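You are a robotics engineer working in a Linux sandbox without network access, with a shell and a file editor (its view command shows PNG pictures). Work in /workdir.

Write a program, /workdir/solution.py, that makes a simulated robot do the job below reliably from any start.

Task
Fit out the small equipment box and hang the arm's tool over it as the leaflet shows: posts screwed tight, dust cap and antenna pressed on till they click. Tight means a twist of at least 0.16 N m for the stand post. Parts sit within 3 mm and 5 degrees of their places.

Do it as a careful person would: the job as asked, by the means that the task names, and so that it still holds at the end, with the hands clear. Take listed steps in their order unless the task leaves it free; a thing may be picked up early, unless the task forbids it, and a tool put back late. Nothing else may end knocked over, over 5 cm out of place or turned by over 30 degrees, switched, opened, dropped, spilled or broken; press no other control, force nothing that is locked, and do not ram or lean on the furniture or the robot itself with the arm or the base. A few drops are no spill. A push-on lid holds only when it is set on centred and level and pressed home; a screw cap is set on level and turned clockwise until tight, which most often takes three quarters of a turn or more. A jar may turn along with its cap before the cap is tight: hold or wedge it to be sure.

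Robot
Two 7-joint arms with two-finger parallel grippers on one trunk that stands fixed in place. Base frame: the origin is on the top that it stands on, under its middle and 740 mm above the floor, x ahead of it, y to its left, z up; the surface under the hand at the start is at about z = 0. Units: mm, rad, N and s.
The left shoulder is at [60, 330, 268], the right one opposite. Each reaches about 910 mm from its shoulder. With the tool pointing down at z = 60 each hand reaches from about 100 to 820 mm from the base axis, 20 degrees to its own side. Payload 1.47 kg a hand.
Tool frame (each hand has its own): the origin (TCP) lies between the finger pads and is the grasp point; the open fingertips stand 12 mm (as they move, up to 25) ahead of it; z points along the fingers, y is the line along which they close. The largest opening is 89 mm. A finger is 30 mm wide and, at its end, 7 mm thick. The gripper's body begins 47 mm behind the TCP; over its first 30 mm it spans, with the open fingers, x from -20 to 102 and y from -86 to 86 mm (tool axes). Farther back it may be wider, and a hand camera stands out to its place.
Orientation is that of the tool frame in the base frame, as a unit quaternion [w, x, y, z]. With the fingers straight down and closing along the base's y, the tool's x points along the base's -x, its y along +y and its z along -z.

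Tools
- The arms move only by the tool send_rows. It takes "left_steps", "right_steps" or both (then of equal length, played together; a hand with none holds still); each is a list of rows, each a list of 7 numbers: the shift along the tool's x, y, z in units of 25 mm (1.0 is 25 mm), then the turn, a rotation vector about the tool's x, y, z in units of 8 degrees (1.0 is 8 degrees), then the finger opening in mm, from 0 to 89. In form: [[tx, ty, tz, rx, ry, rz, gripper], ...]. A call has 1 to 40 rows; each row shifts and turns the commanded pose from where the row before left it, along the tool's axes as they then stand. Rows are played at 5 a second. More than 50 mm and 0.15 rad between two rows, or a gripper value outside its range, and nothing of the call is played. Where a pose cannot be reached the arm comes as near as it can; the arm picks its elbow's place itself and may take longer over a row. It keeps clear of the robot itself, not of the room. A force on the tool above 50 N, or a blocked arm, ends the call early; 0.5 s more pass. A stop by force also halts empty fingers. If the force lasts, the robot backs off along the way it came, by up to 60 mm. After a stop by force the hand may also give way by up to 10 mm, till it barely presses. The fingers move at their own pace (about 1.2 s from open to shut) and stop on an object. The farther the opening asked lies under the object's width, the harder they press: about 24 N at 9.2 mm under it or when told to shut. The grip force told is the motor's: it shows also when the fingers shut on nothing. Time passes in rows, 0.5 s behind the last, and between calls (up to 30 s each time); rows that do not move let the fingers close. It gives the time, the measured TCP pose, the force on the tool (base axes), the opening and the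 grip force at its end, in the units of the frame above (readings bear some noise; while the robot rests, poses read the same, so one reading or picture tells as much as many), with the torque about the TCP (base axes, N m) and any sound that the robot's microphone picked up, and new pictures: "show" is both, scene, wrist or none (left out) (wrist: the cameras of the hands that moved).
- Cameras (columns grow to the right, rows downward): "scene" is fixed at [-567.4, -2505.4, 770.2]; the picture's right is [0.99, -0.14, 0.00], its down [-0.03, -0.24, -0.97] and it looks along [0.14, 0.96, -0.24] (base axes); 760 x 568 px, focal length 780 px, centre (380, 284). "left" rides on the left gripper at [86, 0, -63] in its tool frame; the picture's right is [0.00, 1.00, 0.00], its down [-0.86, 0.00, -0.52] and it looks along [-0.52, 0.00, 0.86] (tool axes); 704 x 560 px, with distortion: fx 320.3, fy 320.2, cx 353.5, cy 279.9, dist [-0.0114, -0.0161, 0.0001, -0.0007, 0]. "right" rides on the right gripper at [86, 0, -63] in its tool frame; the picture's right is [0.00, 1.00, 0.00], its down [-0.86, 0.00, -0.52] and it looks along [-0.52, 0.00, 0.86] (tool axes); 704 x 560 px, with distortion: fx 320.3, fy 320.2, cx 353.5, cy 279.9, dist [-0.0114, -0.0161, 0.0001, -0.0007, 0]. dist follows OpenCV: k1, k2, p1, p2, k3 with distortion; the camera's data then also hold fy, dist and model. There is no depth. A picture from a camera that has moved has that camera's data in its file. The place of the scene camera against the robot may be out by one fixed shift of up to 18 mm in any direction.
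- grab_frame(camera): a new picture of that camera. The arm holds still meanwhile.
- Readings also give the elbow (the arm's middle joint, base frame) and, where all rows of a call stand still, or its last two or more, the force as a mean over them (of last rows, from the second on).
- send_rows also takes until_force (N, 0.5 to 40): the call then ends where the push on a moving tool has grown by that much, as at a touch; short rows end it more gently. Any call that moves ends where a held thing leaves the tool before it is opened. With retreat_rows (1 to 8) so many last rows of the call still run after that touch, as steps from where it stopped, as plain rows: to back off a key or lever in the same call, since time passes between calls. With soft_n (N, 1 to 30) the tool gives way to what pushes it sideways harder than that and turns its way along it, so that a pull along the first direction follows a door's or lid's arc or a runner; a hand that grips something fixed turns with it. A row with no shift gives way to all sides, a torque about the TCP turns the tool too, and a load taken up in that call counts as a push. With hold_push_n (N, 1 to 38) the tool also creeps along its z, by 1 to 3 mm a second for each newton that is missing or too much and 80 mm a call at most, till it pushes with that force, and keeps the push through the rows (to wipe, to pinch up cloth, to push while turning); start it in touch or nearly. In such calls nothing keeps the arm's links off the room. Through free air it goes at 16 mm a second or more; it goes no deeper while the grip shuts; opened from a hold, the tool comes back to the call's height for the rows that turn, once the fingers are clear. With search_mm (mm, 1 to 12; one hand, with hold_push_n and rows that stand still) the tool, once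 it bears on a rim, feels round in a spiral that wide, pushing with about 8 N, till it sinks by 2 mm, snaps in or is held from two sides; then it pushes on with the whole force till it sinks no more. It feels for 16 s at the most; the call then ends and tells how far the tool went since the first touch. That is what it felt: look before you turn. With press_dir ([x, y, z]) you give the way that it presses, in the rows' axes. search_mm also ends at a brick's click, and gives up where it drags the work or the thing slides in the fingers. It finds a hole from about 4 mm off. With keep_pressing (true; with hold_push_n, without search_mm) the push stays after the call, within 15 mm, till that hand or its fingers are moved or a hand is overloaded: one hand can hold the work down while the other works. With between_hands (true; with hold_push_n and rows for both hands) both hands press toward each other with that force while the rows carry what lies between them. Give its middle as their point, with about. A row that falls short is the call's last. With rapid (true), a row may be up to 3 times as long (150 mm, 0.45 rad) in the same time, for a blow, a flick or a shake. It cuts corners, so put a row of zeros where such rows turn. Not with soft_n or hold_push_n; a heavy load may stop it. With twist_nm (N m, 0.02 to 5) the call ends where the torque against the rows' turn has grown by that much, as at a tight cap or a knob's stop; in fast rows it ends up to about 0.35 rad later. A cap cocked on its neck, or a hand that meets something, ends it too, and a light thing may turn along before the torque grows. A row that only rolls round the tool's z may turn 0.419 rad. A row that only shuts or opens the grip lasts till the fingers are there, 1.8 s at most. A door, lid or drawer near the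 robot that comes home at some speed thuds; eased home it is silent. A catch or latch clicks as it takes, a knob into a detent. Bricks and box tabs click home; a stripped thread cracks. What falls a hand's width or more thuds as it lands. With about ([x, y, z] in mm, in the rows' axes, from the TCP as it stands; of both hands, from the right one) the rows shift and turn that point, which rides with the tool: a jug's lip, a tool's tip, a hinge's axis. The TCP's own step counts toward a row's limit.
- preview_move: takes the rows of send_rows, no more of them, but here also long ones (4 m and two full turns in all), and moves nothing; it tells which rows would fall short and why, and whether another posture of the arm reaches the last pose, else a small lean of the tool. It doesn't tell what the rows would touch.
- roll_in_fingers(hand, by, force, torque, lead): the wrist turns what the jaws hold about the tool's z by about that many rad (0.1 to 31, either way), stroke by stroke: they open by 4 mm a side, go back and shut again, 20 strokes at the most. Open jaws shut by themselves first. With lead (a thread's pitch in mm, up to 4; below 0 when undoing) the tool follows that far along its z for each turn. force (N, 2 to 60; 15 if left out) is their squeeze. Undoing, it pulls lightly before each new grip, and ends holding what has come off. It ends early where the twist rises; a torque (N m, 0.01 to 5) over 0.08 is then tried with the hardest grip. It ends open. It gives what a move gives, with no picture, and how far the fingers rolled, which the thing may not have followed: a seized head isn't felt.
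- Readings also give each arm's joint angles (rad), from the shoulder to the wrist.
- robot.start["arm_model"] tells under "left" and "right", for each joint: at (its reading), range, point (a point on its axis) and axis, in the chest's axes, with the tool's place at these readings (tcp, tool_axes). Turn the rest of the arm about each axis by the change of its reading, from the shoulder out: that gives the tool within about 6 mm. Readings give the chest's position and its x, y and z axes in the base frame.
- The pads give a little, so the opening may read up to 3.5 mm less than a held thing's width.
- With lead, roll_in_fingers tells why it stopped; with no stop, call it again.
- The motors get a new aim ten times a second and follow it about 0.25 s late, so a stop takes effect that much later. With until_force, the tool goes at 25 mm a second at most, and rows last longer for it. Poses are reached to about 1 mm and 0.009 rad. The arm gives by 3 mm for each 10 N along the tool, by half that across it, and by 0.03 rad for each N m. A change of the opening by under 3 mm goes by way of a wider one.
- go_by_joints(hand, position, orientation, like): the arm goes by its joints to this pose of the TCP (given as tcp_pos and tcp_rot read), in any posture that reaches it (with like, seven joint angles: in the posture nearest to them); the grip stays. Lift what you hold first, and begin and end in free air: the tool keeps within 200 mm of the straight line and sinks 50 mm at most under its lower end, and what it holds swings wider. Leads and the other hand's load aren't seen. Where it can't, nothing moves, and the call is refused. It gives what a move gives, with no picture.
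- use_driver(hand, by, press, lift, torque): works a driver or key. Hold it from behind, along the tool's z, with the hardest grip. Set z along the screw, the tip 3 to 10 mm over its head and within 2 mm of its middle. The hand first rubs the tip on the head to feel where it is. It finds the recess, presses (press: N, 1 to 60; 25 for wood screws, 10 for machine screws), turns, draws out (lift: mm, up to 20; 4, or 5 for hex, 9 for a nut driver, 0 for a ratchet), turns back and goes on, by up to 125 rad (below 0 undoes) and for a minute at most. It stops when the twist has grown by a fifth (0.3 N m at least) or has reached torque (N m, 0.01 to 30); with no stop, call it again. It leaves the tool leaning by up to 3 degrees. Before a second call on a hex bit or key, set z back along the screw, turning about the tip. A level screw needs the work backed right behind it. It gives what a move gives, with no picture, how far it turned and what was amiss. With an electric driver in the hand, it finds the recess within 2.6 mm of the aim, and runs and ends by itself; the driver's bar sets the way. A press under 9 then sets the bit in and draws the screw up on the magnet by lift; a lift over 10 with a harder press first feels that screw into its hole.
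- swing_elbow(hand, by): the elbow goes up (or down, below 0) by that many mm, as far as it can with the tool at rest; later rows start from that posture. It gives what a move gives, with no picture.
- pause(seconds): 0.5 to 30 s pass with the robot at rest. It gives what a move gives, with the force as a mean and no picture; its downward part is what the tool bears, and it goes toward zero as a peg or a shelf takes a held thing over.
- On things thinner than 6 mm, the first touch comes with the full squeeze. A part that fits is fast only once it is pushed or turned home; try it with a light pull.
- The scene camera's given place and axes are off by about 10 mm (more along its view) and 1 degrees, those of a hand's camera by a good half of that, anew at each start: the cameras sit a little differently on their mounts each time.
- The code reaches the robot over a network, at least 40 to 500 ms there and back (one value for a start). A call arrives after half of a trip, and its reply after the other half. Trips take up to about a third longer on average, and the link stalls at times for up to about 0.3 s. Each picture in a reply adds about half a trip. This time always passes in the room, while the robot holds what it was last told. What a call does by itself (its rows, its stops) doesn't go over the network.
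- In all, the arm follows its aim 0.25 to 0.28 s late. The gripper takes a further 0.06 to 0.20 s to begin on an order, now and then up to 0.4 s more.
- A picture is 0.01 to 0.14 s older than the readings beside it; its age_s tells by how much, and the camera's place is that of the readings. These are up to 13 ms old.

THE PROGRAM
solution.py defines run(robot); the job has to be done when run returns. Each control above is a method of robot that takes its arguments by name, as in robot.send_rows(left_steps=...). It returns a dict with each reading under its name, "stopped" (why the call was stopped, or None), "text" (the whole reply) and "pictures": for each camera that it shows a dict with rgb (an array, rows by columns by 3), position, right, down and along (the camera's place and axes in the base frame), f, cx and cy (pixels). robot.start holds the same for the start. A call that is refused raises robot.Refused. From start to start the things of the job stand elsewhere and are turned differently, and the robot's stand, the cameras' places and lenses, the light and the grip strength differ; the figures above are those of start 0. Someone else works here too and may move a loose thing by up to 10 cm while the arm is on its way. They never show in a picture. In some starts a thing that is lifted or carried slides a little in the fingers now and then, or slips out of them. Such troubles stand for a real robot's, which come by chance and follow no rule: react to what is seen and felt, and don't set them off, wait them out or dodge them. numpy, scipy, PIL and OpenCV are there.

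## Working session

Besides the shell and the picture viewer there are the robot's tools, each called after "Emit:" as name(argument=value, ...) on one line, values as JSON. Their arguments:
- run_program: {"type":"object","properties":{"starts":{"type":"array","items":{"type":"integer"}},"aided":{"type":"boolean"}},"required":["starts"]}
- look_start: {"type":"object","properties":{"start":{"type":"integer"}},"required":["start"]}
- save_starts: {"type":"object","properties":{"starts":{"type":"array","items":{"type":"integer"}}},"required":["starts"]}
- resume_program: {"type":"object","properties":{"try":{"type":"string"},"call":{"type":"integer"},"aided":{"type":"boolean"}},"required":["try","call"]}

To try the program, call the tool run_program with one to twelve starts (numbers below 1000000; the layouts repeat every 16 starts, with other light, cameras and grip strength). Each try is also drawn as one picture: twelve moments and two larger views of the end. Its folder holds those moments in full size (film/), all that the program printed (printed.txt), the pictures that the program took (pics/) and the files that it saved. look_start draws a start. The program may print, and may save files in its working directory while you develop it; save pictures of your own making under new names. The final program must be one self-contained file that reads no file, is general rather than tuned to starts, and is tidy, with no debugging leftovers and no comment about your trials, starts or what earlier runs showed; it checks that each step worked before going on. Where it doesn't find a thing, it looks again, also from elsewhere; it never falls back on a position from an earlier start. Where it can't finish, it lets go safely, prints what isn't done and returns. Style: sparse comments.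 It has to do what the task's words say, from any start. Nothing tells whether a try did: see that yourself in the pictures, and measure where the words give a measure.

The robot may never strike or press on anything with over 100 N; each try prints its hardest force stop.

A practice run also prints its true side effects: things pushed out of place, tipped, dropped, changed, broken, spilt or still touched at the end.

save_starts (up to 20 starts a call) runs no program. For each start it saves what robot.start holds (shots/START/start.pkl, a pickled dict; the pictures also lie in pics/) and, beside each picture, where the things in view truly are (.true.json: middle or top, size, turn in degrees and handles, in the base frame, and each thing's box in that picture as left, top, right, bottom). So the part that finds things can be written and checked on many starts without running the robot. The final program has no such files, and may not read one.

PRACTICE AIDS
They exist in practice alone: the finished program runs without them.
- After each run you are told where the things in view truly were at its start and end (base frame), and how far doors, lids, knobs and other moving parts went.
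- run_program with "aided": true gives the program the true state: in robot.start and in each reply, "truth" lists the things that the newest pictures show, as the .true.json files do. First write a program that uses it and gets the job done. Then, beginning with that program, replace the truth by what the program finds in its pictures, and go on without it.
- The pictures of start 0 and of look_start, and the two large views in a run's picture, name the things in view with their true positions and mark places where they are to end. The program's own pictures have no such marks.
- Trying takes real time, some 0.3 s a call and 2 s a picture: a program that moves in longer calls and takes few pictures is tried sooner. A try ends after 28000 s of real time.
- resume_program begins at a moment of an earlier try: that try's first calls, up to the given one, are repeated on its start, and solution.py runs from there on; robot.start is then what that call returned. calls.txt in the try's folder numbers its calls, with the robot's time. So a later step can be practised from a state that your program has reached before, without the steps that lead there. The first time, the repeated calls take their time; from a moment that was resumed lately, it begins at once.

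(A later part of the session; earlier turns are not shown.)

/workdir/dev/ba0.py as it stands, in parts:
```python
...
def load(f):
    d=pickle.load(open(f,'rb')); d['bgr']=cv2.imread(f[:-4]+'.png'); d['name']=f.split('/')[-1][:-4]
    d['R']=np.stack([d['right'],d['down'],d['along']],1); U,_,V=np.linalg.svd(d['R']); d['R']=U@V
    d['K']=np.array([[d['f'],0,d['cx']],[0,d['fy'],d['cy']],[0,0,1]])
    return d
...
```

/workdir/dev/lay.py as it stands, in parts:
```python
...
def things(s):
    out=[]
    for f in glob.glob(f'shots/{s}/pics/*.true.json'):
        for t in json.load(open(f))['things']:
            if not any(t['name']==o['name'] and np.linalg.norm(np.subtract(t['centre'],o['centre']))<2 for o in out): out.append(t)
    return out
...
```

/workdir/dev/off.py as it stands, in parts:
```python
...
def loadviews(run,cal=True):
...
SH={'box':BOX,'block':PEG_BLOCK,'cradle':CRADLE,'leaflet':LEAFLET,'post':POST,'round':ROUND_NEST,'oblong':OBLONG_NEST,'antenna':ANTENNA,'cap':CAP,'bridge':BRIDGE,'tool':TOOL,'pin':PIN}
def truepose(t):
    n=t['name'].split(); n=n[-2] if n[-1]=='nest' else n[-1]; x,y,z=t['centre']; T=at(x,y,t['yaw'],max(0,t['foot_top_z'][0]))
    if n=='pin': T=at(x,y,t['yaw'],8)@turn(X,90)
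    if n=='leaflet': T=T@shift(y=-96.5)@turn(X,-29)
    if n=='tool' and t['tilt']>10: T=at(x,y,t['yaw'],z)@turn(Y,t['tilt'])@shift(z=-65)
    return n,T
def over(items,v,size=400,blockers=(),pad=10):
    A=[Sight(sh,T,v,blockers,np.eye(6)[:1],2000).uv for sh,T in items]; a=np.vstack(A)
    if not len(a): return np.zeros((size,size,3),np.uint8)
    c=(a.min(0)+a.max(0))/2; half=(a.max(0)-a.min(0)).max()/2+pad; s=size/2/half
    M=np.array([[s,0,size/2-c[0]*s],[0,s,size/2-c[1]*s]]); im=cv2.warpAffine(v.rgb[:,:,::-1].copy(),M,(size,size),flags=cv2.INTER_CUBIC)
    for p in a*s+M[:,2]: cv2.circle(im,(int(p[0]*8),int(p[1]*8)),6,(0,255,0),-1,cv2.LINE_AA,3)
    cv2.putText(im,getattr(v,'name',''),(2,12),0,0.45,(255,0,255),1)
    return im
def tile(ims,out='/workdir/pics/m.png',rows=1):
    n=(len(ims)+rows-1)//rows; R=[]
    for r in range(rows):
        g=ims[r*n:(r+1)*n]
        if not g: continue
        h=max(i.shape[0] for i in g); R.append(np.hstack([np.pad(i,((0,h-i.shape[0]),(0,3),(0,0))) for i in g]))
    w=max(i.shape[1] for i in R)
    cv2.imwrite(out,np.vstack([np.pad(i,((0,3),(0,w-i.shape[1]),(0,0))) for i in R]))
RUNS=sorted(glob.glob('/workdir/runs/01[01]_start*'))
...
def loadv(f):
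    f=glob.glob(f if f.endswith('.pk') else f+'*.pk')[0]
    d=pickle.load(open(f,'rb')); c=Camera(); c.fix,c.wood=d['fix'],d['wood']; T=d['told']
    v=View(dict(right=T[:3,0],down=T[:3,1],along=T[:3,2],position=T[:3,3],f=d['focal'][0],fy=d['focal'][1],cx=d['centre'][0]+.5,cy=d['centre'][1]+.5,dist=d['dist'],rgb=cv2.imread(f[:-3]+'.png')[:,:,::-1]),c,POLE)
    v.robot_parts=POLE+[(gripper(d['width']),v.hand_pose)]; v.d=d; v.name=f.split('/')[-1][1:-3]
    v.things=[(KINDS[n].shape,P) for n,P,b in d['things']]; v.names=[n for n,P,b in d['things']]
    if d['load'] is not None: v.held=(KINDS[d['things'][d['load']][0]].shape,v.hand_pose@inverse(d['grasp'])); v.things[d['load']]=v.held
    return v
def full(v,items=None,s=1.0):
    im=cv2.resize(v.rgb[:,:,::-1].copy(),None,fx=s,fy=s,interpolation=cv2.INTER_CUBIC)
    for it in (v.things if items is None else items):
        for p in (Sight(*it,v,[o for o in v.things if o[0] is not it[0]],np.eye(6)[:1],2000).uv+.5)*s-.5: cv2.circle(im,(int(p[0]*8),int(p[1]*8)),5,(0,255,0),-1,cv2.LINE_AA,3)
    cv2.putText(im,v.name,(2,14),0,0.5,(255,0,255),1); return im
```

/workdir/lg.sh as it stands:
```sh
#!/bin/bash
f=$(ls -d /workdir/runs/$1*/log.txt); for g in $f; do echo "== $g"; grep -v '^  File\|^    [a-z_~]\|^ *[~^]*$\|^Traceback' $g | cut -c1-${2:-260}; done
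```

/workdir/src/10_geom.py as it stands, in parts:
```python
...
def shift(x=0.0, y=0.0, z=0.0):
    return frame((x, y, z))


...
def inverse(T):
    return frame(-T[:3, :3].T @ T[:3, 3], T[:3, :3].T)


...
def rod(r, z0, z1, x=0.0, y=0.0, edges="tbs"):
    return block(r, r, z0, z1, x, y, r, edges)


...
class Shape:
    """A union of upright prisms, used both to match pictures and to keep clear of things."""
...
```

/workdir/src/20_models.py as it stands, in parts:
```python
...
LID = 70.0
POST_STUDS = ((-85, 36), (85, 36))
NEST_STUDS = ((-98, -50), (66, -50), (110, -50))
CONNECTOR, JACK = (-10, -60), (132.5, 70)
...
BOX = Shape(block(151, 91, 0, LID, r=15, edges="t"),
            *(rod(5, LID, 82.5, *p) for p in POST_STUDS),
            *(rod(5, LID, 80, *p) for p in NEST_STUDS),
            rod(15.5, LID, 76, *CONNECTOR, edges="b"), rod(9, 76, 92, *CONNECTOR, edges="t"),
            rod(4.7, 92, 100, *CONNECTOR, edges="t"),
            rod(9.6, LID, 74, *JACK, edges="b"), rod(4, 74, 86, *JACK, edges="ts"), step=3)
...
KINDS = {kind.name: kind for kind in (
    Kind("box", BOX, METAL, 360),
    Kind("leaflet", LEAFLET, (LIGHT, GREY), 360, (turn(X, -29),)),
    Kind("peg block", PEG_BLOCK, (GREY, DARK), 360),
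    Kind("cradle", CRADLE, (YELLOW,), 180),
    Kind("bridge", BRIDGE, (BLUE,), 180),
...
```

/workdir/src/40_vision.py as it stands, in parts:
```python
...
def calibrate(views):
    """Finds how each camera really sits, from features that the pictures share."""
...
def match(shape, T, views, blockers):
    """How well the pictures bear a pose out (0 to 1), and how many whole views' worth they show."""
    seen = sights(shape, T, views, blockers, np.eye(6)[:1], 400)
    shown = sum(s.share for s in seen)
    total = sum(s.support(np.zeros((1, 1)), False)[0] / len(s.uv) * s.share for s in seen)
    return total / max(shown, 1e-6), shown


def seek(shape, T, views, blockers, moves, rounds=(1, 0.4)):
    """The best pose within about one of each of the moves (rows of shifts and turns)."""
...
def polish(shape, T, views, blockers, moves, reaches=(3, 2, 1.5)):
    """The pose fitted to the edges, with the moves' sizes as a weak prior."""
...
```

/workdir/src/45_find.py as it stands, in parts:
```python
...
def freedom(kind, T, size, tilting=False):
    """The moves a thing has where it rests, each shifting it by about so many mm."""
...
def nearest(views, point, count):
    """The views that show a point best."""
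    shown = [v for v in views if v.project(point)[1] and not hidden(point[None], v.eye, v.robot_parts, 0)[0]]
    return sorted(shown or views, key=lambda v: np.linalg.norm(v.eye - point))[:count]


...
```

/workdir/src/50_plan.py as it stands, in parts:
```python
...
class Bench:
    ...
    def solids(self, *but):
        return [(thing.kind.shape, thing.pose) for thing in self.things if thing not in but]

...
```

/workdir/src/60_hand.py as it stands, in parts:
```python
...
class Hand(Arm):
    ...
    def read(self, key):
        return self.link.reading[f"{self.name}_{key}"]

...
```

```bash
cd /workdir && ./lg.sh 015
```

```text
== /workdir/runs/015_start1/log.txt
STEP 2 round nest after call #0
  plan round nest [ 148.3 -175.7    0. ] y0.0 l0.0 left tilt 15 w50 cost 1.5+0.8+0.2 -> [309.8   7.9  70. ] q [1.4 0.4 0.  2.2 0.5 0.4 2. ] [ 1.   0.1  0.   2.3 -0.3  0.9 -0.9] 9s
    #4 go_b l t298 [159.5, -155.9, 186.4] F[0.4, 0.0, 0.4] w60.1  q [0.9 0.  0.4 2.2 0.3 0.8 2.2] [1.3 0.  0.  2.2 0.3 0.8 2.2]
   look 001l #6 [ 0.1  0.5 -0.2]    refit round nest 0.72 by [-0.1  0.   0. ]/[0. 0. 0.] TRUE-est [-0.2 -0.3  0. ] yaw 56.0 tilt 0
    #7 send l t305 [150.5, -173.3, 29.2] F[0.4, -0.4, 0.0] w60.1 {'until_force': 6}
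    #8 send l t307 [150.5, -173.2, 29.2] F[-0.4, 0.0, 0.4] w49.8 
    #9 send l t308 [148.5, -173.7, 88.7] F[0.1, -1.1, -0.8] w49.8 
   look 002l #16 [ 0.6  0.6 -0.3]    inhand 0.56 (nominal 0.19) tool-frame [-0.7  0.2 -1.7]/[-0.   1.6 -0. ] TRUE-est [ 0.7  0.2 -1.5] yaw -124.0 tilt 0
   refit box 0.61 by [0.3 1.1 0. ]/[0.  0.  0.1] TRUE-est [-0.1 -1.   0. ] yaw -90.0 tilt 0
    #17 send l t322 [308.3, 7.4, 117.5] F[-0.9, -0.6, -0.8] w49.8 {'until_force': 5}
   look 003l #18 [-0.2  1.4 -0. ]    inhand 0.55 (nominal 0.20) tool-frame [-0.7  0.1 -1.5]/[0.  1.9 0. ] TRUE-est [ 0.2 -0.7 -1.6] yaw -124.0 tilt 0
   refit box 0.58 by [-0.2  0.3  0. ]/[ 0.  0. -0.] TRUE-est [ 0.2 -1.3 -0. ] yaw -90.0 tilt 0
    #19 send l t325 [308.3, 5.7, 99.5] F[-0.2, -1.4, 1.4] w49.8 {'until_force': 5} TOUCH
   look 004l #22 [-0.2  2.6 -1. ]    refit round nest 0.74 by [ 0.3  0.3 -0. ]/[ 0.  0. -0.] TRUE-est [-0.1 -0.6  0. ] yaw -124.0 tilt 0
STEP 3 oblong nest after call #22
  plan oblong nest [ 362.9 -518.8    0. ] y55.4 l0.0 right tilt 0 w45 cost 0.0+0.5+3.7 -> [ 309.9 -176.7   70. ] q [-0.6  0.1  0.   2.7 -0.   0.4 -1.5] [ 0.6 -0.4  0.   2.8 -0.   0.7 -1. ] 1s
   look 005r #27 [0.2 0.4 0.5]    refit oblong nest 0.74 by [-0.5 -0.4  0. ]/[ 0.   0.  -0.1] TRUE-est [ 0.6  0.2 -0. ] yaw 55.0 tilt 0
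    #28 send r t341 [362.4, -518.5, 30.0] F[1.2, -1.1, 0.1] w55.1 {'until_force': 6}
    #29 send r t343 [362.8, -518.7, 30.4] F[-0.9, 0.8, -0.2] w44.8 
    #30 send r t345 [361.8, -519.2, 90.4] F[0.5, -0.1, 0.4] w35.8 
    #31 go_b r t346 [362.9, -519.7, 91.8] F[0.1, -0.7, 0.2] w0.3  stopped (right hand): the held thing left the tool; the commanded pose is now the measured one q [-0.5 -0.1 -0.   2.6 -0.   0.6 -1.5] [-0.5 -0.4 -0.   2.5 -0.   1.1 -1.5]
  TROUBLE the oblong nest slipped out of the fingers
    #33 send r t351 [362.8, -519.0, 151.1] F[-0.1, 0.3, -0.2] w54.3 {'until_force': 6}
   look 006r #35 [0.1 0.7 0.9]    look 007r #37 [-0.2  0.5  0.4]    look 008r #39 [0.8 0.2 1. ]    look 009r #41 [0.1 0.1 0.5]    refit oblong nest 0.48 by [ 1.5 -4.7 -0. ]/[ 0.   0.  15.2] TRUE-est [ 1.  -1.1  0. ] yaw 74.0 tilt 0
  hunted oblong nest [ 364.  -523.9    0. ] y70.6 l0.0 TRUE-est [ 1.  -1.1  0. ] yaw 74.0 tilt 0 1s
  plan oblong nest [ 364.  -523.9    0. ] y70.6 l0.0 right tilt 0 w45 cost 0.0+0.4+3.7 -> [ 309.9 -176.7   70. ] q [-0.6  0.1  0.   2.6 -0.   0.4  1.3] [ 0.6 -0.4  0.   2.8 -0.   0.7 -1. ] 1s
   look 010r #44 [-0.   0.8  0.4]    refit oblong nest 0.73 by [ 1.2 -0.3 -0. ]/[0. 0. 3.] TRUE-est [-0.2 -0.8  0. ] yaw 74.0 tilt 0
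    #45 send r t366 [366.0, -524.8, 31.2] F[0.3, 0.5, -0.4] w54.3 {'until_force': 6}
    #46 send r t368 [365.9, -524.7, 31.3] F[0.8, -0.3, -0.4] w44.6 
    #47 send r t370 [365.6, -524.3, 90.6] F[-0.1, -0.2, -1.4] w44.6 
   look 011r #52 [-0.   0.2  0.2]    inhand 0.60 (nominal 0.38) tool-frame [-0.   0.1  1.1]/[0. 0. 0.] TRUE-est [ 0.1 -0.5 -0.1] yaw -90.0 tilt 0
   refit box 0.56 by [ 0.2 -1.2  0. ]/[ 0.   0.  -0.1] TRUE-est [-0.  -0.1 -0. ] yaw -90.0 tilt 0
    #53 send r t380 [310.0, -178.3, 119.0] F[-0.3, 1.0, -1.7] w44.6 {'until_force': 5}
   look 012r #54 [ 0.2 -0.2  1. ]    inhand 0.61 (nominal 0.36) tool-frame [-0.   0.1  1.2]/[-0.  0.  0.] TRUE-est [-0.2 -0.   0.2] yaw -90.0 tilt 0
   refit box 0.71 by [0.4 0.5 0. ]/[ 0.  0. -0.] TRUE-est [-0.4 -0.6 -0. ] yaw -90.0 tilt 0
    #55 send r t382 [310.2, -177.7, 110.3] F[-0.6, -0.8, -1.6] w44.6 {'until_force': 5} TOUCH
    #56 send r t399 [309.1, -178.6, 101.6] F[13.0, -0.9, 3.5] w44.6 {'hold_push_n': 10, 'search_mm': 4} the right tool went since the first touch: [-1.4, -0.9, 0.1]
   look 013r #59 [-5.1 -0.6 -4.7]    refit oblong nest 0.76 by [-0.7 -1.  -0. ]/[0.  0.  0.1] TRUE-est [0.4 0.3 0. ] yaw -90.0 tilt 0
STEP 4 antenna after call #59
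  plan antenna [ 290.6 -368.5   26. ] y-101.0 l0.0 right tilt 15 w10 cost 1.5+1.1+0.0 -> [ 430.1 -222.    76. ] q [-0.2 -0.4  0.   2.8  0.   1.   0. ] [0.3 0.  0.  2.2 0.  1.2 0. ] 1s
   look 014r #64 [0.4 0.6 0.6]    refit antenna 0.76 by [-0.3 -0.   0. ]/[0. 0. 0.] TRUE-est [-0.3 -0.5  0.5] yaw -101.0 tilt 0
    #65 send r t415 [291.5, -368.9, 104.9] F[0.1, 0.2, 0.0] w19.7 {'until_force': 6}
    #66 send r t417 [291.6, -369.1, 105.0] F[-0.3, 0.6, -0.7] w9.6 
    #67 send r t418 [291.9, -367.8, 165.5] F[-1.3, 0.3, 0.8] w9.6 
   look 015r #69 [-0.4 -0.6 -0.2]    inhand 0.67 (nominal 0.59) tool-frame [ 0.1 -0.2  0.5]/[ 0. -0.  0.] TRUE-est [ 1.2 -0.6  0.3] yaw -75.0 tilt 0
   refit box 0.56 by [-1.1 -0.7  0. ]/[0.  0.  0.2] TRUE-est [ 0.6  0.  -0. ] yaw -90.0 tilt 0
    #70 send r t423 [432.5, -221.8, 172.2] F[0.4, -0.2, -0.7] w9.6 {'until_force': 5}
   look 016r #71 [ 0.5  0.4 -0.3]    inhand 0.65 (nominal 0.58) tool-frame [ 0.  -0.1  0.1]/[-0. -0. -0.] TRUE-est [ 0.9 -0.1 -0.1] yaw -75.0 tilt 0
   refit box 0.54 by [0.4 0.  0. ]/[ 0.  0. -0.] TRUE-est [ 0.3  0.  -0. ] yaw -90.0 tilt 0
    #72 send r t426 [431.1, -222.6, 155.1] F[-0.5, 0.0, -2.8] w9.6 {'until_force': 5} heard: snap TOUCH
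   look 017r #75 [0.3 0.8 0.9]    refit antenna 0.72 by [-1.3 -0.8 -0. ]/[0. 0. 0.] TRUE-est [1.3 0.2 0.5] yaw -75.0 tilt 0
STEP 5 cap after call #75
  plan cap [203.  232.2   0. ] y0.0 l0.0 right tilt 15 w25 cost 2.0+0.7+0.7 -> [299.7 -80.1  89. ] q [1.3 0.6 0.  1.9 0.4 0.6 1.7] [ 0.8 -0.   0.   2.4 -0.1  1.  -0.2] 6s
   look 018r #81 [ 0.3  0.1 -0.7]    refit cap 0.77 by [-0.1 -0.2  0. ]/[0. 0. 0.] TRUE-est [0.1 0.  0. ] yaw -68.0 tilt 0
    #82 send r t448 [206.4, 230.0, 29.7] F[0.3, -0.6, 0.0] w34.9 {'until_force': 6}
    #83 send r t450 [206.9, 229.5, 29.3] F[0.1, 0.9, -0.2] w24.7 
    #84 send r t451 [205.5, 228.6, 88.6] F[0.9, 0.1, 0.4] w24.7 
   look 019r #88 [-0.   0.6 -0.2]    inhand 0.73 (nominal 0.37) tool-frame [ 0.4 -0.1 -0.3]/[-0.   3.7 -0. ] TRUE-est [ 0.2  0.1 -0. ] yaw 37.0 tilt 0
   refit box 0.64 by [-0.1 -0.6  0. ]/[ 0.   0.  -0.1] TRUE-est [ 0.4  0.6 -0. ] yaw -90.0 tilt 0
    #89 send r t460 [302.7, -76.3, 136.6] F[-0.7, -0.9, 0.2] w24.7 {'until_force': 5}
   look 020r #90 [ 0.3  0.3 -0.1]    inhand 0.70 (nominal 0.34) tool-frame [ 0.4 -0.3 -0.4]/[ 0.   3.7 -0. ] TRUE-est [ 0.1 -0.3 -0.2] yaw 37.0 tilt 0
   refit box 0.59 by [ 0.   0.1 -0. ]/[ 0.   0.  -0.1] TRUE-est [ 0.4  0.5 -0. ] yaw -90.0 tilt 0
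    #91 send r t463 [302.5, -76.3, 126.0] F[0.3, -0.4, 0.2] w24.7 {'until_force': 5} TOUCH
    #92 send r t466 [304.2, -78.3, 117.2] F[-0.4, 0.3, 1.3] w24.7 {'hold_push_n': 10, 'search_mm': 4} the right tool went since the first touch: [1.1, -2.0, -7.8] heard: snap stopped in row 3 (right hand): it sank and bears again, or is held from two sides; th
   look 021r #95 [-0.   1.2  1.7]    refit cap 0.78 by [ 2.9 -0.3 -0. ]/[ 0.  0. -0.] TRUE-est [-0.6 -1.3 -1. ] yaw 37.0 tilt 0
STEP 6 bridge after call #95
  plan bridge [345.1 153.    0. ] y-2.2 l0.0 right tilt 0 w56 cost 0.0+4.3+0.1 -> [395.6 -90.5 175. ] q [ 1.   0.6  0.   1.9 -0.   0.7  1.1] [ 0.6 -0.2  0.   2.3 -0.   1.  -0.9] 0s
   look 022r #100 [ 0.2  1.  -0.2]    refit bridge 0.89 by [-0.7 -0.1  0. ]/[0. 0. 0.] TRUE-est [ 0.6 -0.9 -0. ] yaw -2.0 tilt 0
    #101 send r t481 [343.3, 153.7, 46.0] F[-0.7, -0.8, 0.4] w66.0 {'until_force': 6} TOUCH
  TROUBLE the fingers did not get to the bridge
    #103 send r t485 [343.1, 155.8, 106.0] F[0.1, 0.9, -0.3] w66.0 {'until_force': 6}
   look 023l #108 [ 0.7  0.9 -0.8]    look 024l #110 [ 0.6  0.6 -0.5]    look 025l #112 [ 0.   0.8 -0.6]    look 026l #114 [ 0.1  0.9 -0.2]    refit bridge 0.87 by [0.7 0.  0. ]/[0. 0. 0.] TRUE-est [-0.1 -0.9 -0. ] yaw -2.0 tilt 0
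  hunted bridge [345.1 152.9   0. ] y-2.2 l0.0 TRUE-est [-0.1 -0.9 -0. ] yaw -2.0 tilt 0 2s
  plan bridge [345.1 152.9   0. ] y-2.2 l0.0 right tilt 0 w56 cost 0.0+4.3+0.1 -> [395.6 -90.5 175. ] q [ 1.   0.6  0.   1.9 -0.   0.7  1.1] [ 0.6 -0.2  0.   2.3 -0.   1.  -0.9] 0s
   look 027r #120 [-0.6  0.8 -0.5]    refit bridge 0.88 by [-0.7 -0.2  0. ]/[0. 0. 0.] TRUE-est [ 0.6 -0.7 -0. ] yaw -2.0 tilt 0
    #121 send r t518 [345.7, 152.2, 22.4] F[-0.8, -1.3, 0.3] w66.0 {'until_force': 6}
    #122 send r t520 [345.8, 152.3, 22.8] F[0.2, 0.2, -0.7] w56.0 
    #123 send r t521 [344.0, 152.8, 84.2] F[0.8, -0.4, -2.8] w56.0 
   look 028r #127 [ 0.1  0.5 -0. ]    inhand 0.66 (nominal 0.52) tool-frame [ 0.  -0.4 -1.4]/[ 0. -0. -0.] TRUE-est [ 0.6 -1.  -0.3] yaw 90.0 tilt 0
   refit box 0.86 by [ 0.7 -0.1 -0. ]/[0.  0.  0.1] TRUE-est [-0.3  0.5 -0. ] yaw -90.0 tilt 0
    #128 send r t530 [396.6, -91.2, 224.0] F[0.4, -0.4, -2.5] w56.0 {'until_force': 5}
   look 029r #129 [ 0.3 -0.5 -0.5]    inhand 0.65 (nominal 0.52) tool-frame [-0.   0.1 -0.7]/[-0.  -0.4  0. ] TRUE-est [ 0.3 -1.   0.8] yaw 90.0 tilt 0
   refit box 0.79 by [ 0.1 -0.3  0. ]/[ 0.  0. -0.] TRUE-est [-0.5  0.9 -0. ] yaw -90.0 tilt 0
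    #130 send r t533 [396.6, -89.9, 198.2] F[-1.3, 0.7, -2.1] w56.0 {'until_force': 5} TOUCH
   look 030r #133 [-0.6 -0.1 -0.5]    refit bridge 0.87 by [-0.1  0.2 -0. ]/[ 0.   0.  -0.1] TRUE-est [-0.4 -0.3  1. ] yaw 90.0 tilt 0
STEP 7 tool after call #133
  plan tool [ 73.4 141.3   0. ] y70.0 l0.0 left tilt 0 w43 cost 0.0+3.7+0.5 -> [396.4 -90.7  92.6] q [ 2.  -1.2 -0.6  3.1 -0.6  1.3  0.6] [ 0.9  0.2  0.   1.8  0.   1.1 -0.2] 6s
   look 031l #139 [ 0.4  0.8 -0.9]    refit tool 0.68 by [-0.3  0.5  0. ]/[ 0.  0. -0.] TRUE-est [-0.2 -0.8 -0. ] yaw -110.0 tilt 0
    #140 send l t556 [73.0, 143.9, 128.0] F[-0.2, 0.0, 0.2] w53.0 {'until_force': 6}
    #141 send l t558 [72.9, 143.9, 128.1] F[-0.6, -0.9, 0.5] w43.7 
    #142 send l t560 [72.3, 143.5, 187.3] F[-1.1, 0.0, -4.4] w43.7 
   look 032l #144 [-0.2  0.4  0.7]    inhand 0.37 (nominal 0.10) tool-frame [0.  0.2 2.7]/[-0. -0. -0.] TRUE-est [ 2.1 -2.6  2.4] yaw -90.0 tilt 0
   refit box 0.83 by [-0.6  1.1  0. ]/[0. 0. 0.] TRUE-est [ 0.1 -0.3 -0. ] yaw -90.0 tilt 0
   refit bridge 0.86 by [ 0.3 -0.5 -0. ]/[0. 0. 0.] TRUE-est [-0.1 -1.   1. ] yaw 90.0 tilt 0
    #145 send l t566 [395.6, -89.5, 322.3] F[0.7, 0.5, -5.0] w43.7 {'until_force': 5}
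   look 033l #146 [-0.4  1.  -0.8]    inhand 0.34 (nominal 0.09) tool-frame [0.  0.6 2.8]/[ 0.  0. -0.] TRUE-est [ 2.  -2.7  2. ] yaw -90.0 tilt 0
   refit box 0.85 by [ 0.1 -0.1  0. ]/[0. 0. 0.] TRUE-est [ 0.1 -0.2 -0. ] yaw -90.0 tilt 0
   refit bridge 0.84 by [-0.1 -0.  -0. ]/[ 0.   0.  -0.1] TRUE-est [ 0.  -0.9  1. ] yaw 90.0 tilt 0
    #147 send l t574 [395.8, -89.2, 222.7] F[-0.6, 3.3, -5.2] w43.7 {'until_force': 5} TOUCH
    #148 send l t592 [395.2, -86.1, 221.4] F[-1.3, -0.8, 3.2] w43.0 {'hold_push_n': 10, 'search_mm': 4} the left tool went since the first touch: [-0.4, 2.6, -0.3]
   look 034l #151 [ 1.4 -1.1 -2.9]    refit tool 0.71 by [0.1 1.8 0. ]/[ 0.   0.  -1.2] TRUE-est [-0.1 -0.7  1.4] yaw -91.0 tilt 0
STEP 8 pin after call #151
  plan pin [ 493.4 -355.5    8. ] y20.0 l90.0 right tilt 90 w16 cost 4.0+0.2+1.6 -> [ 395.1 -133.3  194.3] q [-0.1  0.3  0.   2.4 -0.   0.5  1.1] [-0.2  0.1  0.   2.6  1.4  1.7 -2.7] 1s
   look 035r #155 [-0.   0.2 -0.1]    refit pin 0.62 by [0.2 0.9 0. ]/[ 0.   0.  -1.6] TRUE-est [ 0.7 -1.   0. ] yaw 18.0 tilt 90
    #156 send r t610 [500.0, -371.2, 25.8] F[-0.6, -0.2, 0.5] w25.8 {'until_force': 6}
    #157 send r t611 [500.2, -371.2, 25.9] F[-0.5, -0.1, 0.9] w15.6 
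    #158 send r t613 [499.9, -371.1, 86.5] F[1.2, -0.2, -0.5] w15.6 
   look 036r #164 [-0.1  1.3  0.3]    inhand 0.50 (nominal 0.45) tool-frame [ 0.  -0.1 -0. ]/[ 0.  0. -0.] TRUE-est [ 0.3 -2.   1. ] yaw 172.0 tilt 0
   refit box 0.65 by [-4.1 -3.   0. ]/[ 0.   0.  -1.6] TRUE-est [ 4.2  2.8 -0. ] yaw -90.0 tilt 0
   refit tool 0.81 by [4.2 4.9 0. ]/[0.  0.  1.7] TRUE-est [-0.2 -1.5  1.4] yaw -91.0 tilt 0
    #165 send r t625 [394.8, -150.2, 242.2] F[-0.1, -0.5, 0.4] w15.6 {'until_force': 5}
   look 037r #166 [0.1 2.1 0.9]    inhand 0.48 (nominal 0.44) tool-frame [ 0.1  0.1 -0. ]/[-0. -0.  0.] TRUE-est [-0.3 -1.6  1.3] yaw 172.0 tilt 0
   refit box 0.91 by [ 4.4 -1.7  0. ]/[0.  0.  2.1] TRUE-est [-0.2  4.5 -0. ] yaw -90.0 tilt 0
   refit tool 0.62 by [-4.1  0.3  0. ]/[ 0.   0.  -2.1] TRUE-est [-0.3 -1.7  1.4] yaw -91.0 tilt 0
    #167 send r t629 [395.5, -151.8, 212.0] F[0.5, -0.2, 0.7] w15.6 {'until_force': 5} TOUCH
   look 038r #170 [-0.9  0.   2.4]    refit pin 0.73 by [ 0.   2.3 -0. ]/[0. 0. 0.] TRUE-est [-0.3 -4.   1.4] yaw 172.0 tilt 0
STEP 9 pin after call #170
  plan pin [ 195.7 -248.9    8. ] y88.4 l90.0 right tilt 90 w41 cost 12.7+5.1+0.4 -> [ 320. -560.    8.] q [ 0.9  0.1  0.   2.7  2.8 -0.5 -0.4] [-0.8  0.1  0.   2.6  0.2  0.5  0.6] 40s
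  TROUBLE the right arm found no way
  plan pin [ 195.7 -248.9    8. ] y88.4 l90.0 right tilt 90 w41 cost 12.7+9.1+0.3 -> [ 320. -560.    8.] q [ 1.1  0.  -0.3  2.8  2.9 -0.5  2.5] [-0.7  0.1  0.   2.5 -0.2  0.7 -0.4] 52s
   look 039r #179 [-0.   0.2 -0.4]    refit pin 0.68 by [-0.1  0.1  0. ]/[-0.  -0.  -0.8] TRUE-est [ 0.1 -0.1  0. ] yaw 88.0 tilt 90
    #180 send r t711 [195.9, -251.7, 28.5] F[0.2, -0.2, -0.2] w51.2 {'until_force': 6}
    #181 send r t713 [195.8, -251.7, 28.6] F[-0.6, -0.5, -0.2] w40.7 
    #182 send r t714 [193.9, -251.4, 88.3] F[-0.4, -0.4, -0.3] w40.7 
    #184 go_by_joints right REFUSED it found no way there; nothing moved [ 555.3 -344.5  270.9] [ 0.2 -0.3 -0.1  2.5  1.4  0.1  1. ]
  TROUBLE the right arm found no way
<run_path>.Blocked: the right arm found no way
During handling of the above exception, another exception occurred:
    Job(robot).work()
RuntimeError: still held
END real 790s cpu 144s
```

View /workdir/runs/015_start1/film.png

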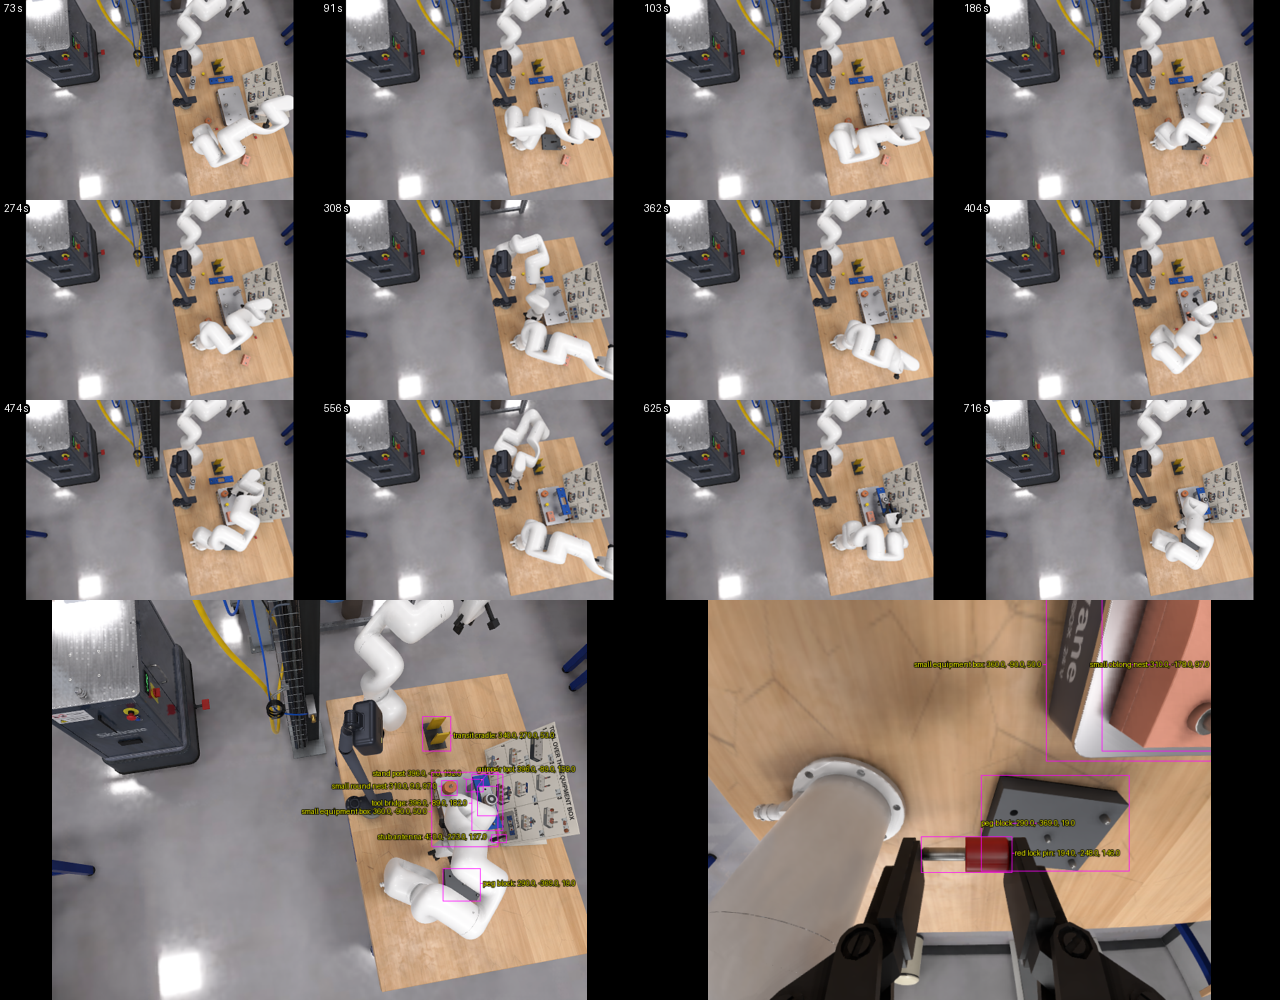

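```bash
cd /workdir && cat > /tmp/a.py <<'E'
exec(open('/workdir/dev/off.py').read())
ims=[]
for n in ('v020','v021','v033','v034','v036','v037'):
    v=loadv('runs/015_start1/'+n); ims.append(full(v,s=0.9))
tile(ims,rows=2)
E
python /tmp/a.py; ls shots | head; python - <<'E'
import json,glob
f=sorted(glob.glob('/workdir/shots/*/pics/*left.true.json'))[0]; print(f); d=json.load(open(f)); print(str(d)[:1500])
E
```

```text
0
1
10
11
12
13
14
15
2
3
/workdir/shots/0/pics/000_left.true.json
{'time_s': 0.0, 'things': [{'name': 'small round nest', 'centre': [206.0, 51.0, 27.0], 'size': [50.0, 50.0, 54.0], 'yaw': -157.0, 'tilt': 0, 'foot_top_z': [0.0, 54.0], 'box': [337, -43, 399, 7]}, {'name': 'small oblong nest', 'centre': [196.0, -168.0, 27.0], 'size': [77.0, 45.0, 54.0], 'yaw': -98.0, 'tilt': 0, 'foot_top_z': [0.0, 54.0], 'box': [67, -38, 178, 12]}, {'name': 'red lock pin', 'centre': [260.0, -417.0, 8.0], 'size': [16.0, 16.0, 41.0], 'yaw': 78.0, 'tilt': 90, 'foot_top_z': [0.0, 16.0]}, {'name': 'red lock pin', 'centre': [193.0, -300.0, 8.0], 'size': [16.0, 16.0, 41.0], 'yaw': 92.0, 'tilt': 90, 'foot_top_z': [0.0, 16.0], 'box': [1, -15, 31, 16]}, {'name': 'tool bridge', 'centre': [364.0, 141.0, 6.0], 'size': [206.0, 56.0, 12.0], 'yaw': -9.0, 'tilt': 0, 'foot_top_z': [0.0, 12.0], 'box': [398, 40, 505, 243]}, {'name': 'gripper tool', 'centre': [121.0, 198.0, 65.0], 'size': [112.0, 44.0, 130.0], 'yaw': 66.0, 'tilt': 0, 'foot_top_z': [0.0, 130.0]}, {'name': 'yellow dust cap', 'centre': [552.0, 174.0, 10.0], 'size': [25.0, 25.0, 20.0], 'yaw': 166.0, 'tilt': 0, 'foot_top_z': [0.0, 21.0], 'box': [438, 284, 459, 305]}, {'name': 'stub antenna', 'centre': [403.0, -354.0, 77.0], 'size': [16.0, 16.0, 102.0], 'yaw': -98.0, 'tilt': 0, 'foot_top_z': [26.0, 128.0], 'box': [-37, 189, 32, 225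]}, {'name': 'stand post', 'centre': [458.0, -322.0, 88.0], 'size': [27.0, 27.0, 123.0], 'yaw': -98.0, 'tilt': 0, 'foot_top_z': [26.0, 149.0], 'box': [-24, 228, 79, 293]}, {'name': 'stand post
```

View /workdir/pics/m.png

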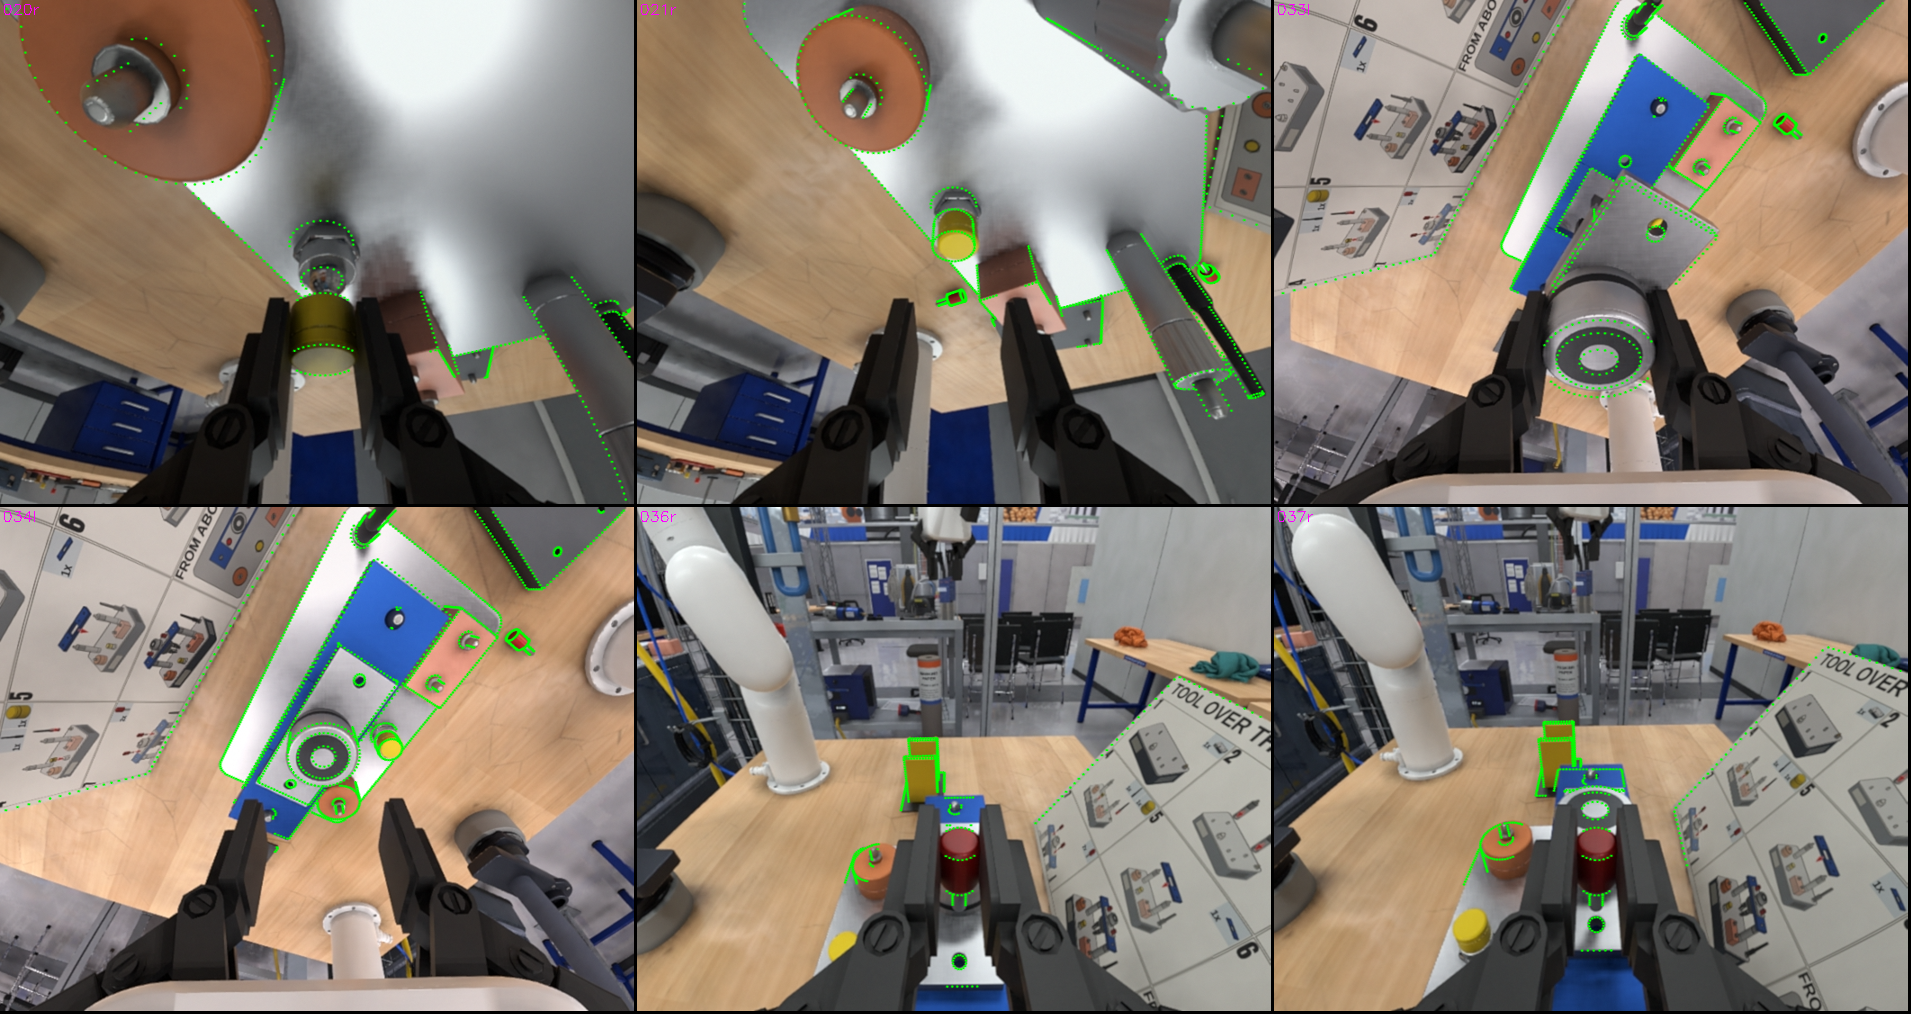

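```bash
cd /workdir && cat > /tmp/a.py <<'E'
exec(open('/workdir/dev/off.py').read())
RIM=Shape(BOX.solids[0],step=3)
CON=Shape(rod(15.5, LID, 76, edges="b"), rod(9, 76, 92, edges="t"), rod(4.7, 92, 100, edges="t"),step=1.5)
JK=Shape(rod(9.6, LID, 74, edges="b"), rod(4, 74, 86, edges="ts"),step=1.5)
S1=Shape(rod(5, LID, 82.5),step=1.5); S2=Shape(rod(5, LID, 80),step=1.5)
mv=lambda s:np.array([[s,0,0,0,0,0],[0,s,0,0,0,0.]])
for r in RUNS:
    V,truth=loadviews(r); V=list(V.values())
    if not os.path.exists(r+'/fix.npy'): calibrate(V)
    P=[truepose(t) for t in truth]; B=[T for n,T in P if n=='box'][0]; others=[(SH[n],T) for n,T in P if n!='box']
    vs=nearest(V,B[:3,3],10)
    B=polish(RIM,B,vs,others,freedom(KINDS['box'],B,3)); out=[]
    for sh,p in [(CON,CONNECTOR),(JK,JACK)]+[(S1,p) for p in POST_STUDS]+[(S2,p) for p in NEST_STUDS]:
        T=B@shift(*p); T=seek(sh,T,vs,others,mv(5)); T=polish(sh,T,vs,others,mv(3)); out.append(f"{(inverse(B)@T)[:2,3]-p}{match(sh,T,vs,others)[0]:.2f}")
    np.set_printoptions(precision=1); print(r[-2:],*out)
E
python /tmp/a.py
```

```text
16 [3.   1.01]0.43 [0.92 0.35]0.56 [ 0.05 -0.  ]0.38 [ 0.06 -0.09]0.35 [0.09 0.01]0.59 [0.01 0.03]0.61 [ 0.   -0.03]0.57
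17 [2.4 1.2]0.44 [0.7 0.3]0.60 [-0.5  0.1]0.40 [-0.1 -0.1]0.41 [-0.3  0.2]0.59 [-0.1 -0.1]0.63 [-0.4 -0.2]0.57
18 [2.  2.1]0.43 [1.  0.2]0.59 [0.1 0.1]0.41 [-0.4  0.1]0.42 [-0.1  0.2]0.59 [-0.4  0.2]0.60 [-0.3 -0. ]0.57
19 [2.2 1.2]0.44 [0.6 0.1]0.56 [-0.5  0.2]0.39 [-0.5  0.1]0.41 [-0.5  0.2]0.58 [-0.3  0.1]0.59 [-0.4 -0. ]0.56
20 [2.8 1.3]0.44 [0.7 0. ]0.58 [-0.2  0. ]0.40 [-0.2 -0.1]0.42 [-0.3  0.2]0.62 [-0.1  0. ]0.62 [-0.1 -0.2]0.56
21 [2.9 1. ]0.44 [0.9 0.1]0.57 [0.3 0.1]0.41 [-0. -0.]0.40 [0.1 0.1]0.61 [-0.   0.1]0.62 [-0.1  0.1]0.58
22 [3.  0.6]0.47 [0.8 0. ]0.62 [0.3 0. ]0.45 [0.1 0. ]0.42 [0.1 0.1]0.59 [-0.  0.]0.64 [ 0.1 -0.1]0.61
23 [2.8 0.8]0.40 [0.6 0.3]0.60 [-0.2  0.2]0.47 [-0.2  0. ]0.41 [-0.2  0.1]0.61 [-0.1 -0. ]0.61 [-0.2  0.1]0.59
24 [1.9 1.6]0.42 [0.7 0.2]0.57 [-0.2  0.2]0.47 [-0.5  0.1]0.42 [-0.4  0.2]0.63 [-0.2  0.2]0.63 [-0.3 -0.1]0.59Traceback (most recent call last):
  File "/tmp/a.py", line 10, in <module>
    P=[truepose(t) for t in truth]; B=[T for n,T in P if n=='box'][0]; others=[(SH[n],T) for n,T in P if n!='box']
                                      ~~~~~~~~~~~~~~~~~~~~~~~~~~~~^^^
IndexError: list index out of range
```

```bash
cd /workdir && cat dev/dims.py; cat > /tmp/a.py <<'E'
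exec(open('/workdir/dev/off.py').read())
CON=Shape(rod(15.5, LID, 76, edges="b"), rod(9, 76, 92, edges="t"), rod(4.7, 92, 100, edges="t"),step=1.5)
ims=[]
for n in ('v003','v004','v011','v012','v019','v020'):
    v=loadv('runs/015_start1/'+n); B=v.things[0][1]
    try: ims.append(over([(CON,B@shift(-7.8,-58.3))],v,size=420,pad=14))
    except Exception as e: print(e)
tile(ims,rows=2)
E
python /tmp/a.py
```

```text
exec(open('/workdir/dev/meas.py').read()); exec(open('/workdir/src/10_geom.py').read())
from scipy.optimize import minimize
def prep(v):
    lab=cv2.cvtColor(v['bgr'],cv2.COLOR_BGR2LAB).astype(np.float32)*np.float32([1,2.5,2.5]); v['lab']=cv2.GaussianBlur(lab,(0,0),0.7)
    v['mask']=np.zeros((560,704),bool); v['mask'][3:335,3:-3]=1; v['mask'][3:520,255:455]=1
def pts(shape,T,v):
    p,t=shape.edges(apply(inverse(T),v['P'])); a=proj(v,apply(T,p)); b=proj(v,apply(T,p+t*0.1)); n=unit(b-a)@np.array([[0,1],[-1,0]])
    k=(a[:,0]>0)&(a[:,0]<703)&(a[:,1]>0)&(a[:,1]<559); k[k]=v['mask'][a[k,1].astype(int),a[k,0].astype(int)]
    return a[k],n[k]
def observe(shape,T,v,rad):
    a,n=pts(shape,T,v)
    if not len(a): return a,n
    s=np.arange(-rad-0.5,rad+0.6,0.25); uv=(a[:,None]+n[:,None]*s[:,None]).astype(np.float32)
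    pr=cv2.remap(v['lab'],uv[...,0],uv[...,1],cv2.INTER_CUBIC); g=np.linalg.norm(pr[:,4:]-pr[:,:-4],axis=2); s=s[2:-2]
    j=(g*np.exp(-(s/rad)**2)).argmax(1); i=np.arange(len(j))
    for _ in range(6):
        j=np.clip(j,1,len(s)-2); j=j+np.where(g[i,j+1]>g[i,j],1,np.where(g[i,j-1]>g[i,j],-1,0))
    k=(j>0)&(j<len(s)-1); j=np.clip(j,1,len(s)-2); k&=g[i,j]>6
    off=s[j]+0.25*0.5*(g[i,j-1]-g[i,j+1])/np.minimum(g[i,j-1]-2*g[i,j]+g[i,j+1],-1e-6)
    return (a+n*off[:,None])[k],n[k]
def fitdims(make,x0,views,rads=(3,2,1.5,1.5)):
    names=list(x0); x=np.array([x0[k] for k in names],float); xs=x.copy()
    for v in views: prep(v)
    for rad in rads:
        sh,T=make(**dict(zip(names,x))); obs=[observe(sh,T,v,rad) for v in views]
        def res(x):
            sh,T=make(**dict(zip(names,x))); out=[]
            for v,(o,n) in zip(views,obs):
                if not len(o): continue
                a,m=pts(sh,T,v); d=np.linalg.norm(o[:,None]-a[None],axis=2)+8*(1-np.abs(n@m.T)); j=d.argmin(1)
                out.append(np.clip(((o-a[j])*m[j]).sum(1)*np.sign((m[j]*n).sum(1)),-4,4))
            return np.concatenate(out+[(x-xs)*0.05])
        for it in range(2):
            r=res(x); J=np.stack([(res(x+0.02*e)-r)/0.02 for e in np.eye(len(x))],1); bad=np.abs(J).max(1)>12
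            w=1/(1+(r/0.4)**2)*~bad; x=x-np.linalg.solve(J.T@(J*w[:,None]),J.T@(w*r))
    print({k:round(float(a),2) for k,a in zip(names,x)},'med',np.median(abs(res(x))).round(2))
    return make(**dict(zip(names,x)))
def overlay(sh,T,v,size=400):
    if 'lab' not in v: prep(v)
    a,n=pts(sh,T,v); c=(a.min(0)+a.max(0))/2; half=(a.max(0)-a.min(0)).max()/2+8; s=size/2/half
    M=np.array([[s,0,size/2-c[0]*s],[0,s,size/2-c[1]*s]]); im=cv2.warpAffine(v['bgr'],M,(size,size),flags=cv2.INTER_CUBIC)
    for p in a*s+M[:,2]: cv2.circle(im,(int(p[0]*8),int(p[1]*8)),6,(0,255,0),-1,cv2.LINE_AA,3)
    return im
def at(x,y,yaw=0,z=0): return shift(x,y,z)@turn(Z,yaw)
```

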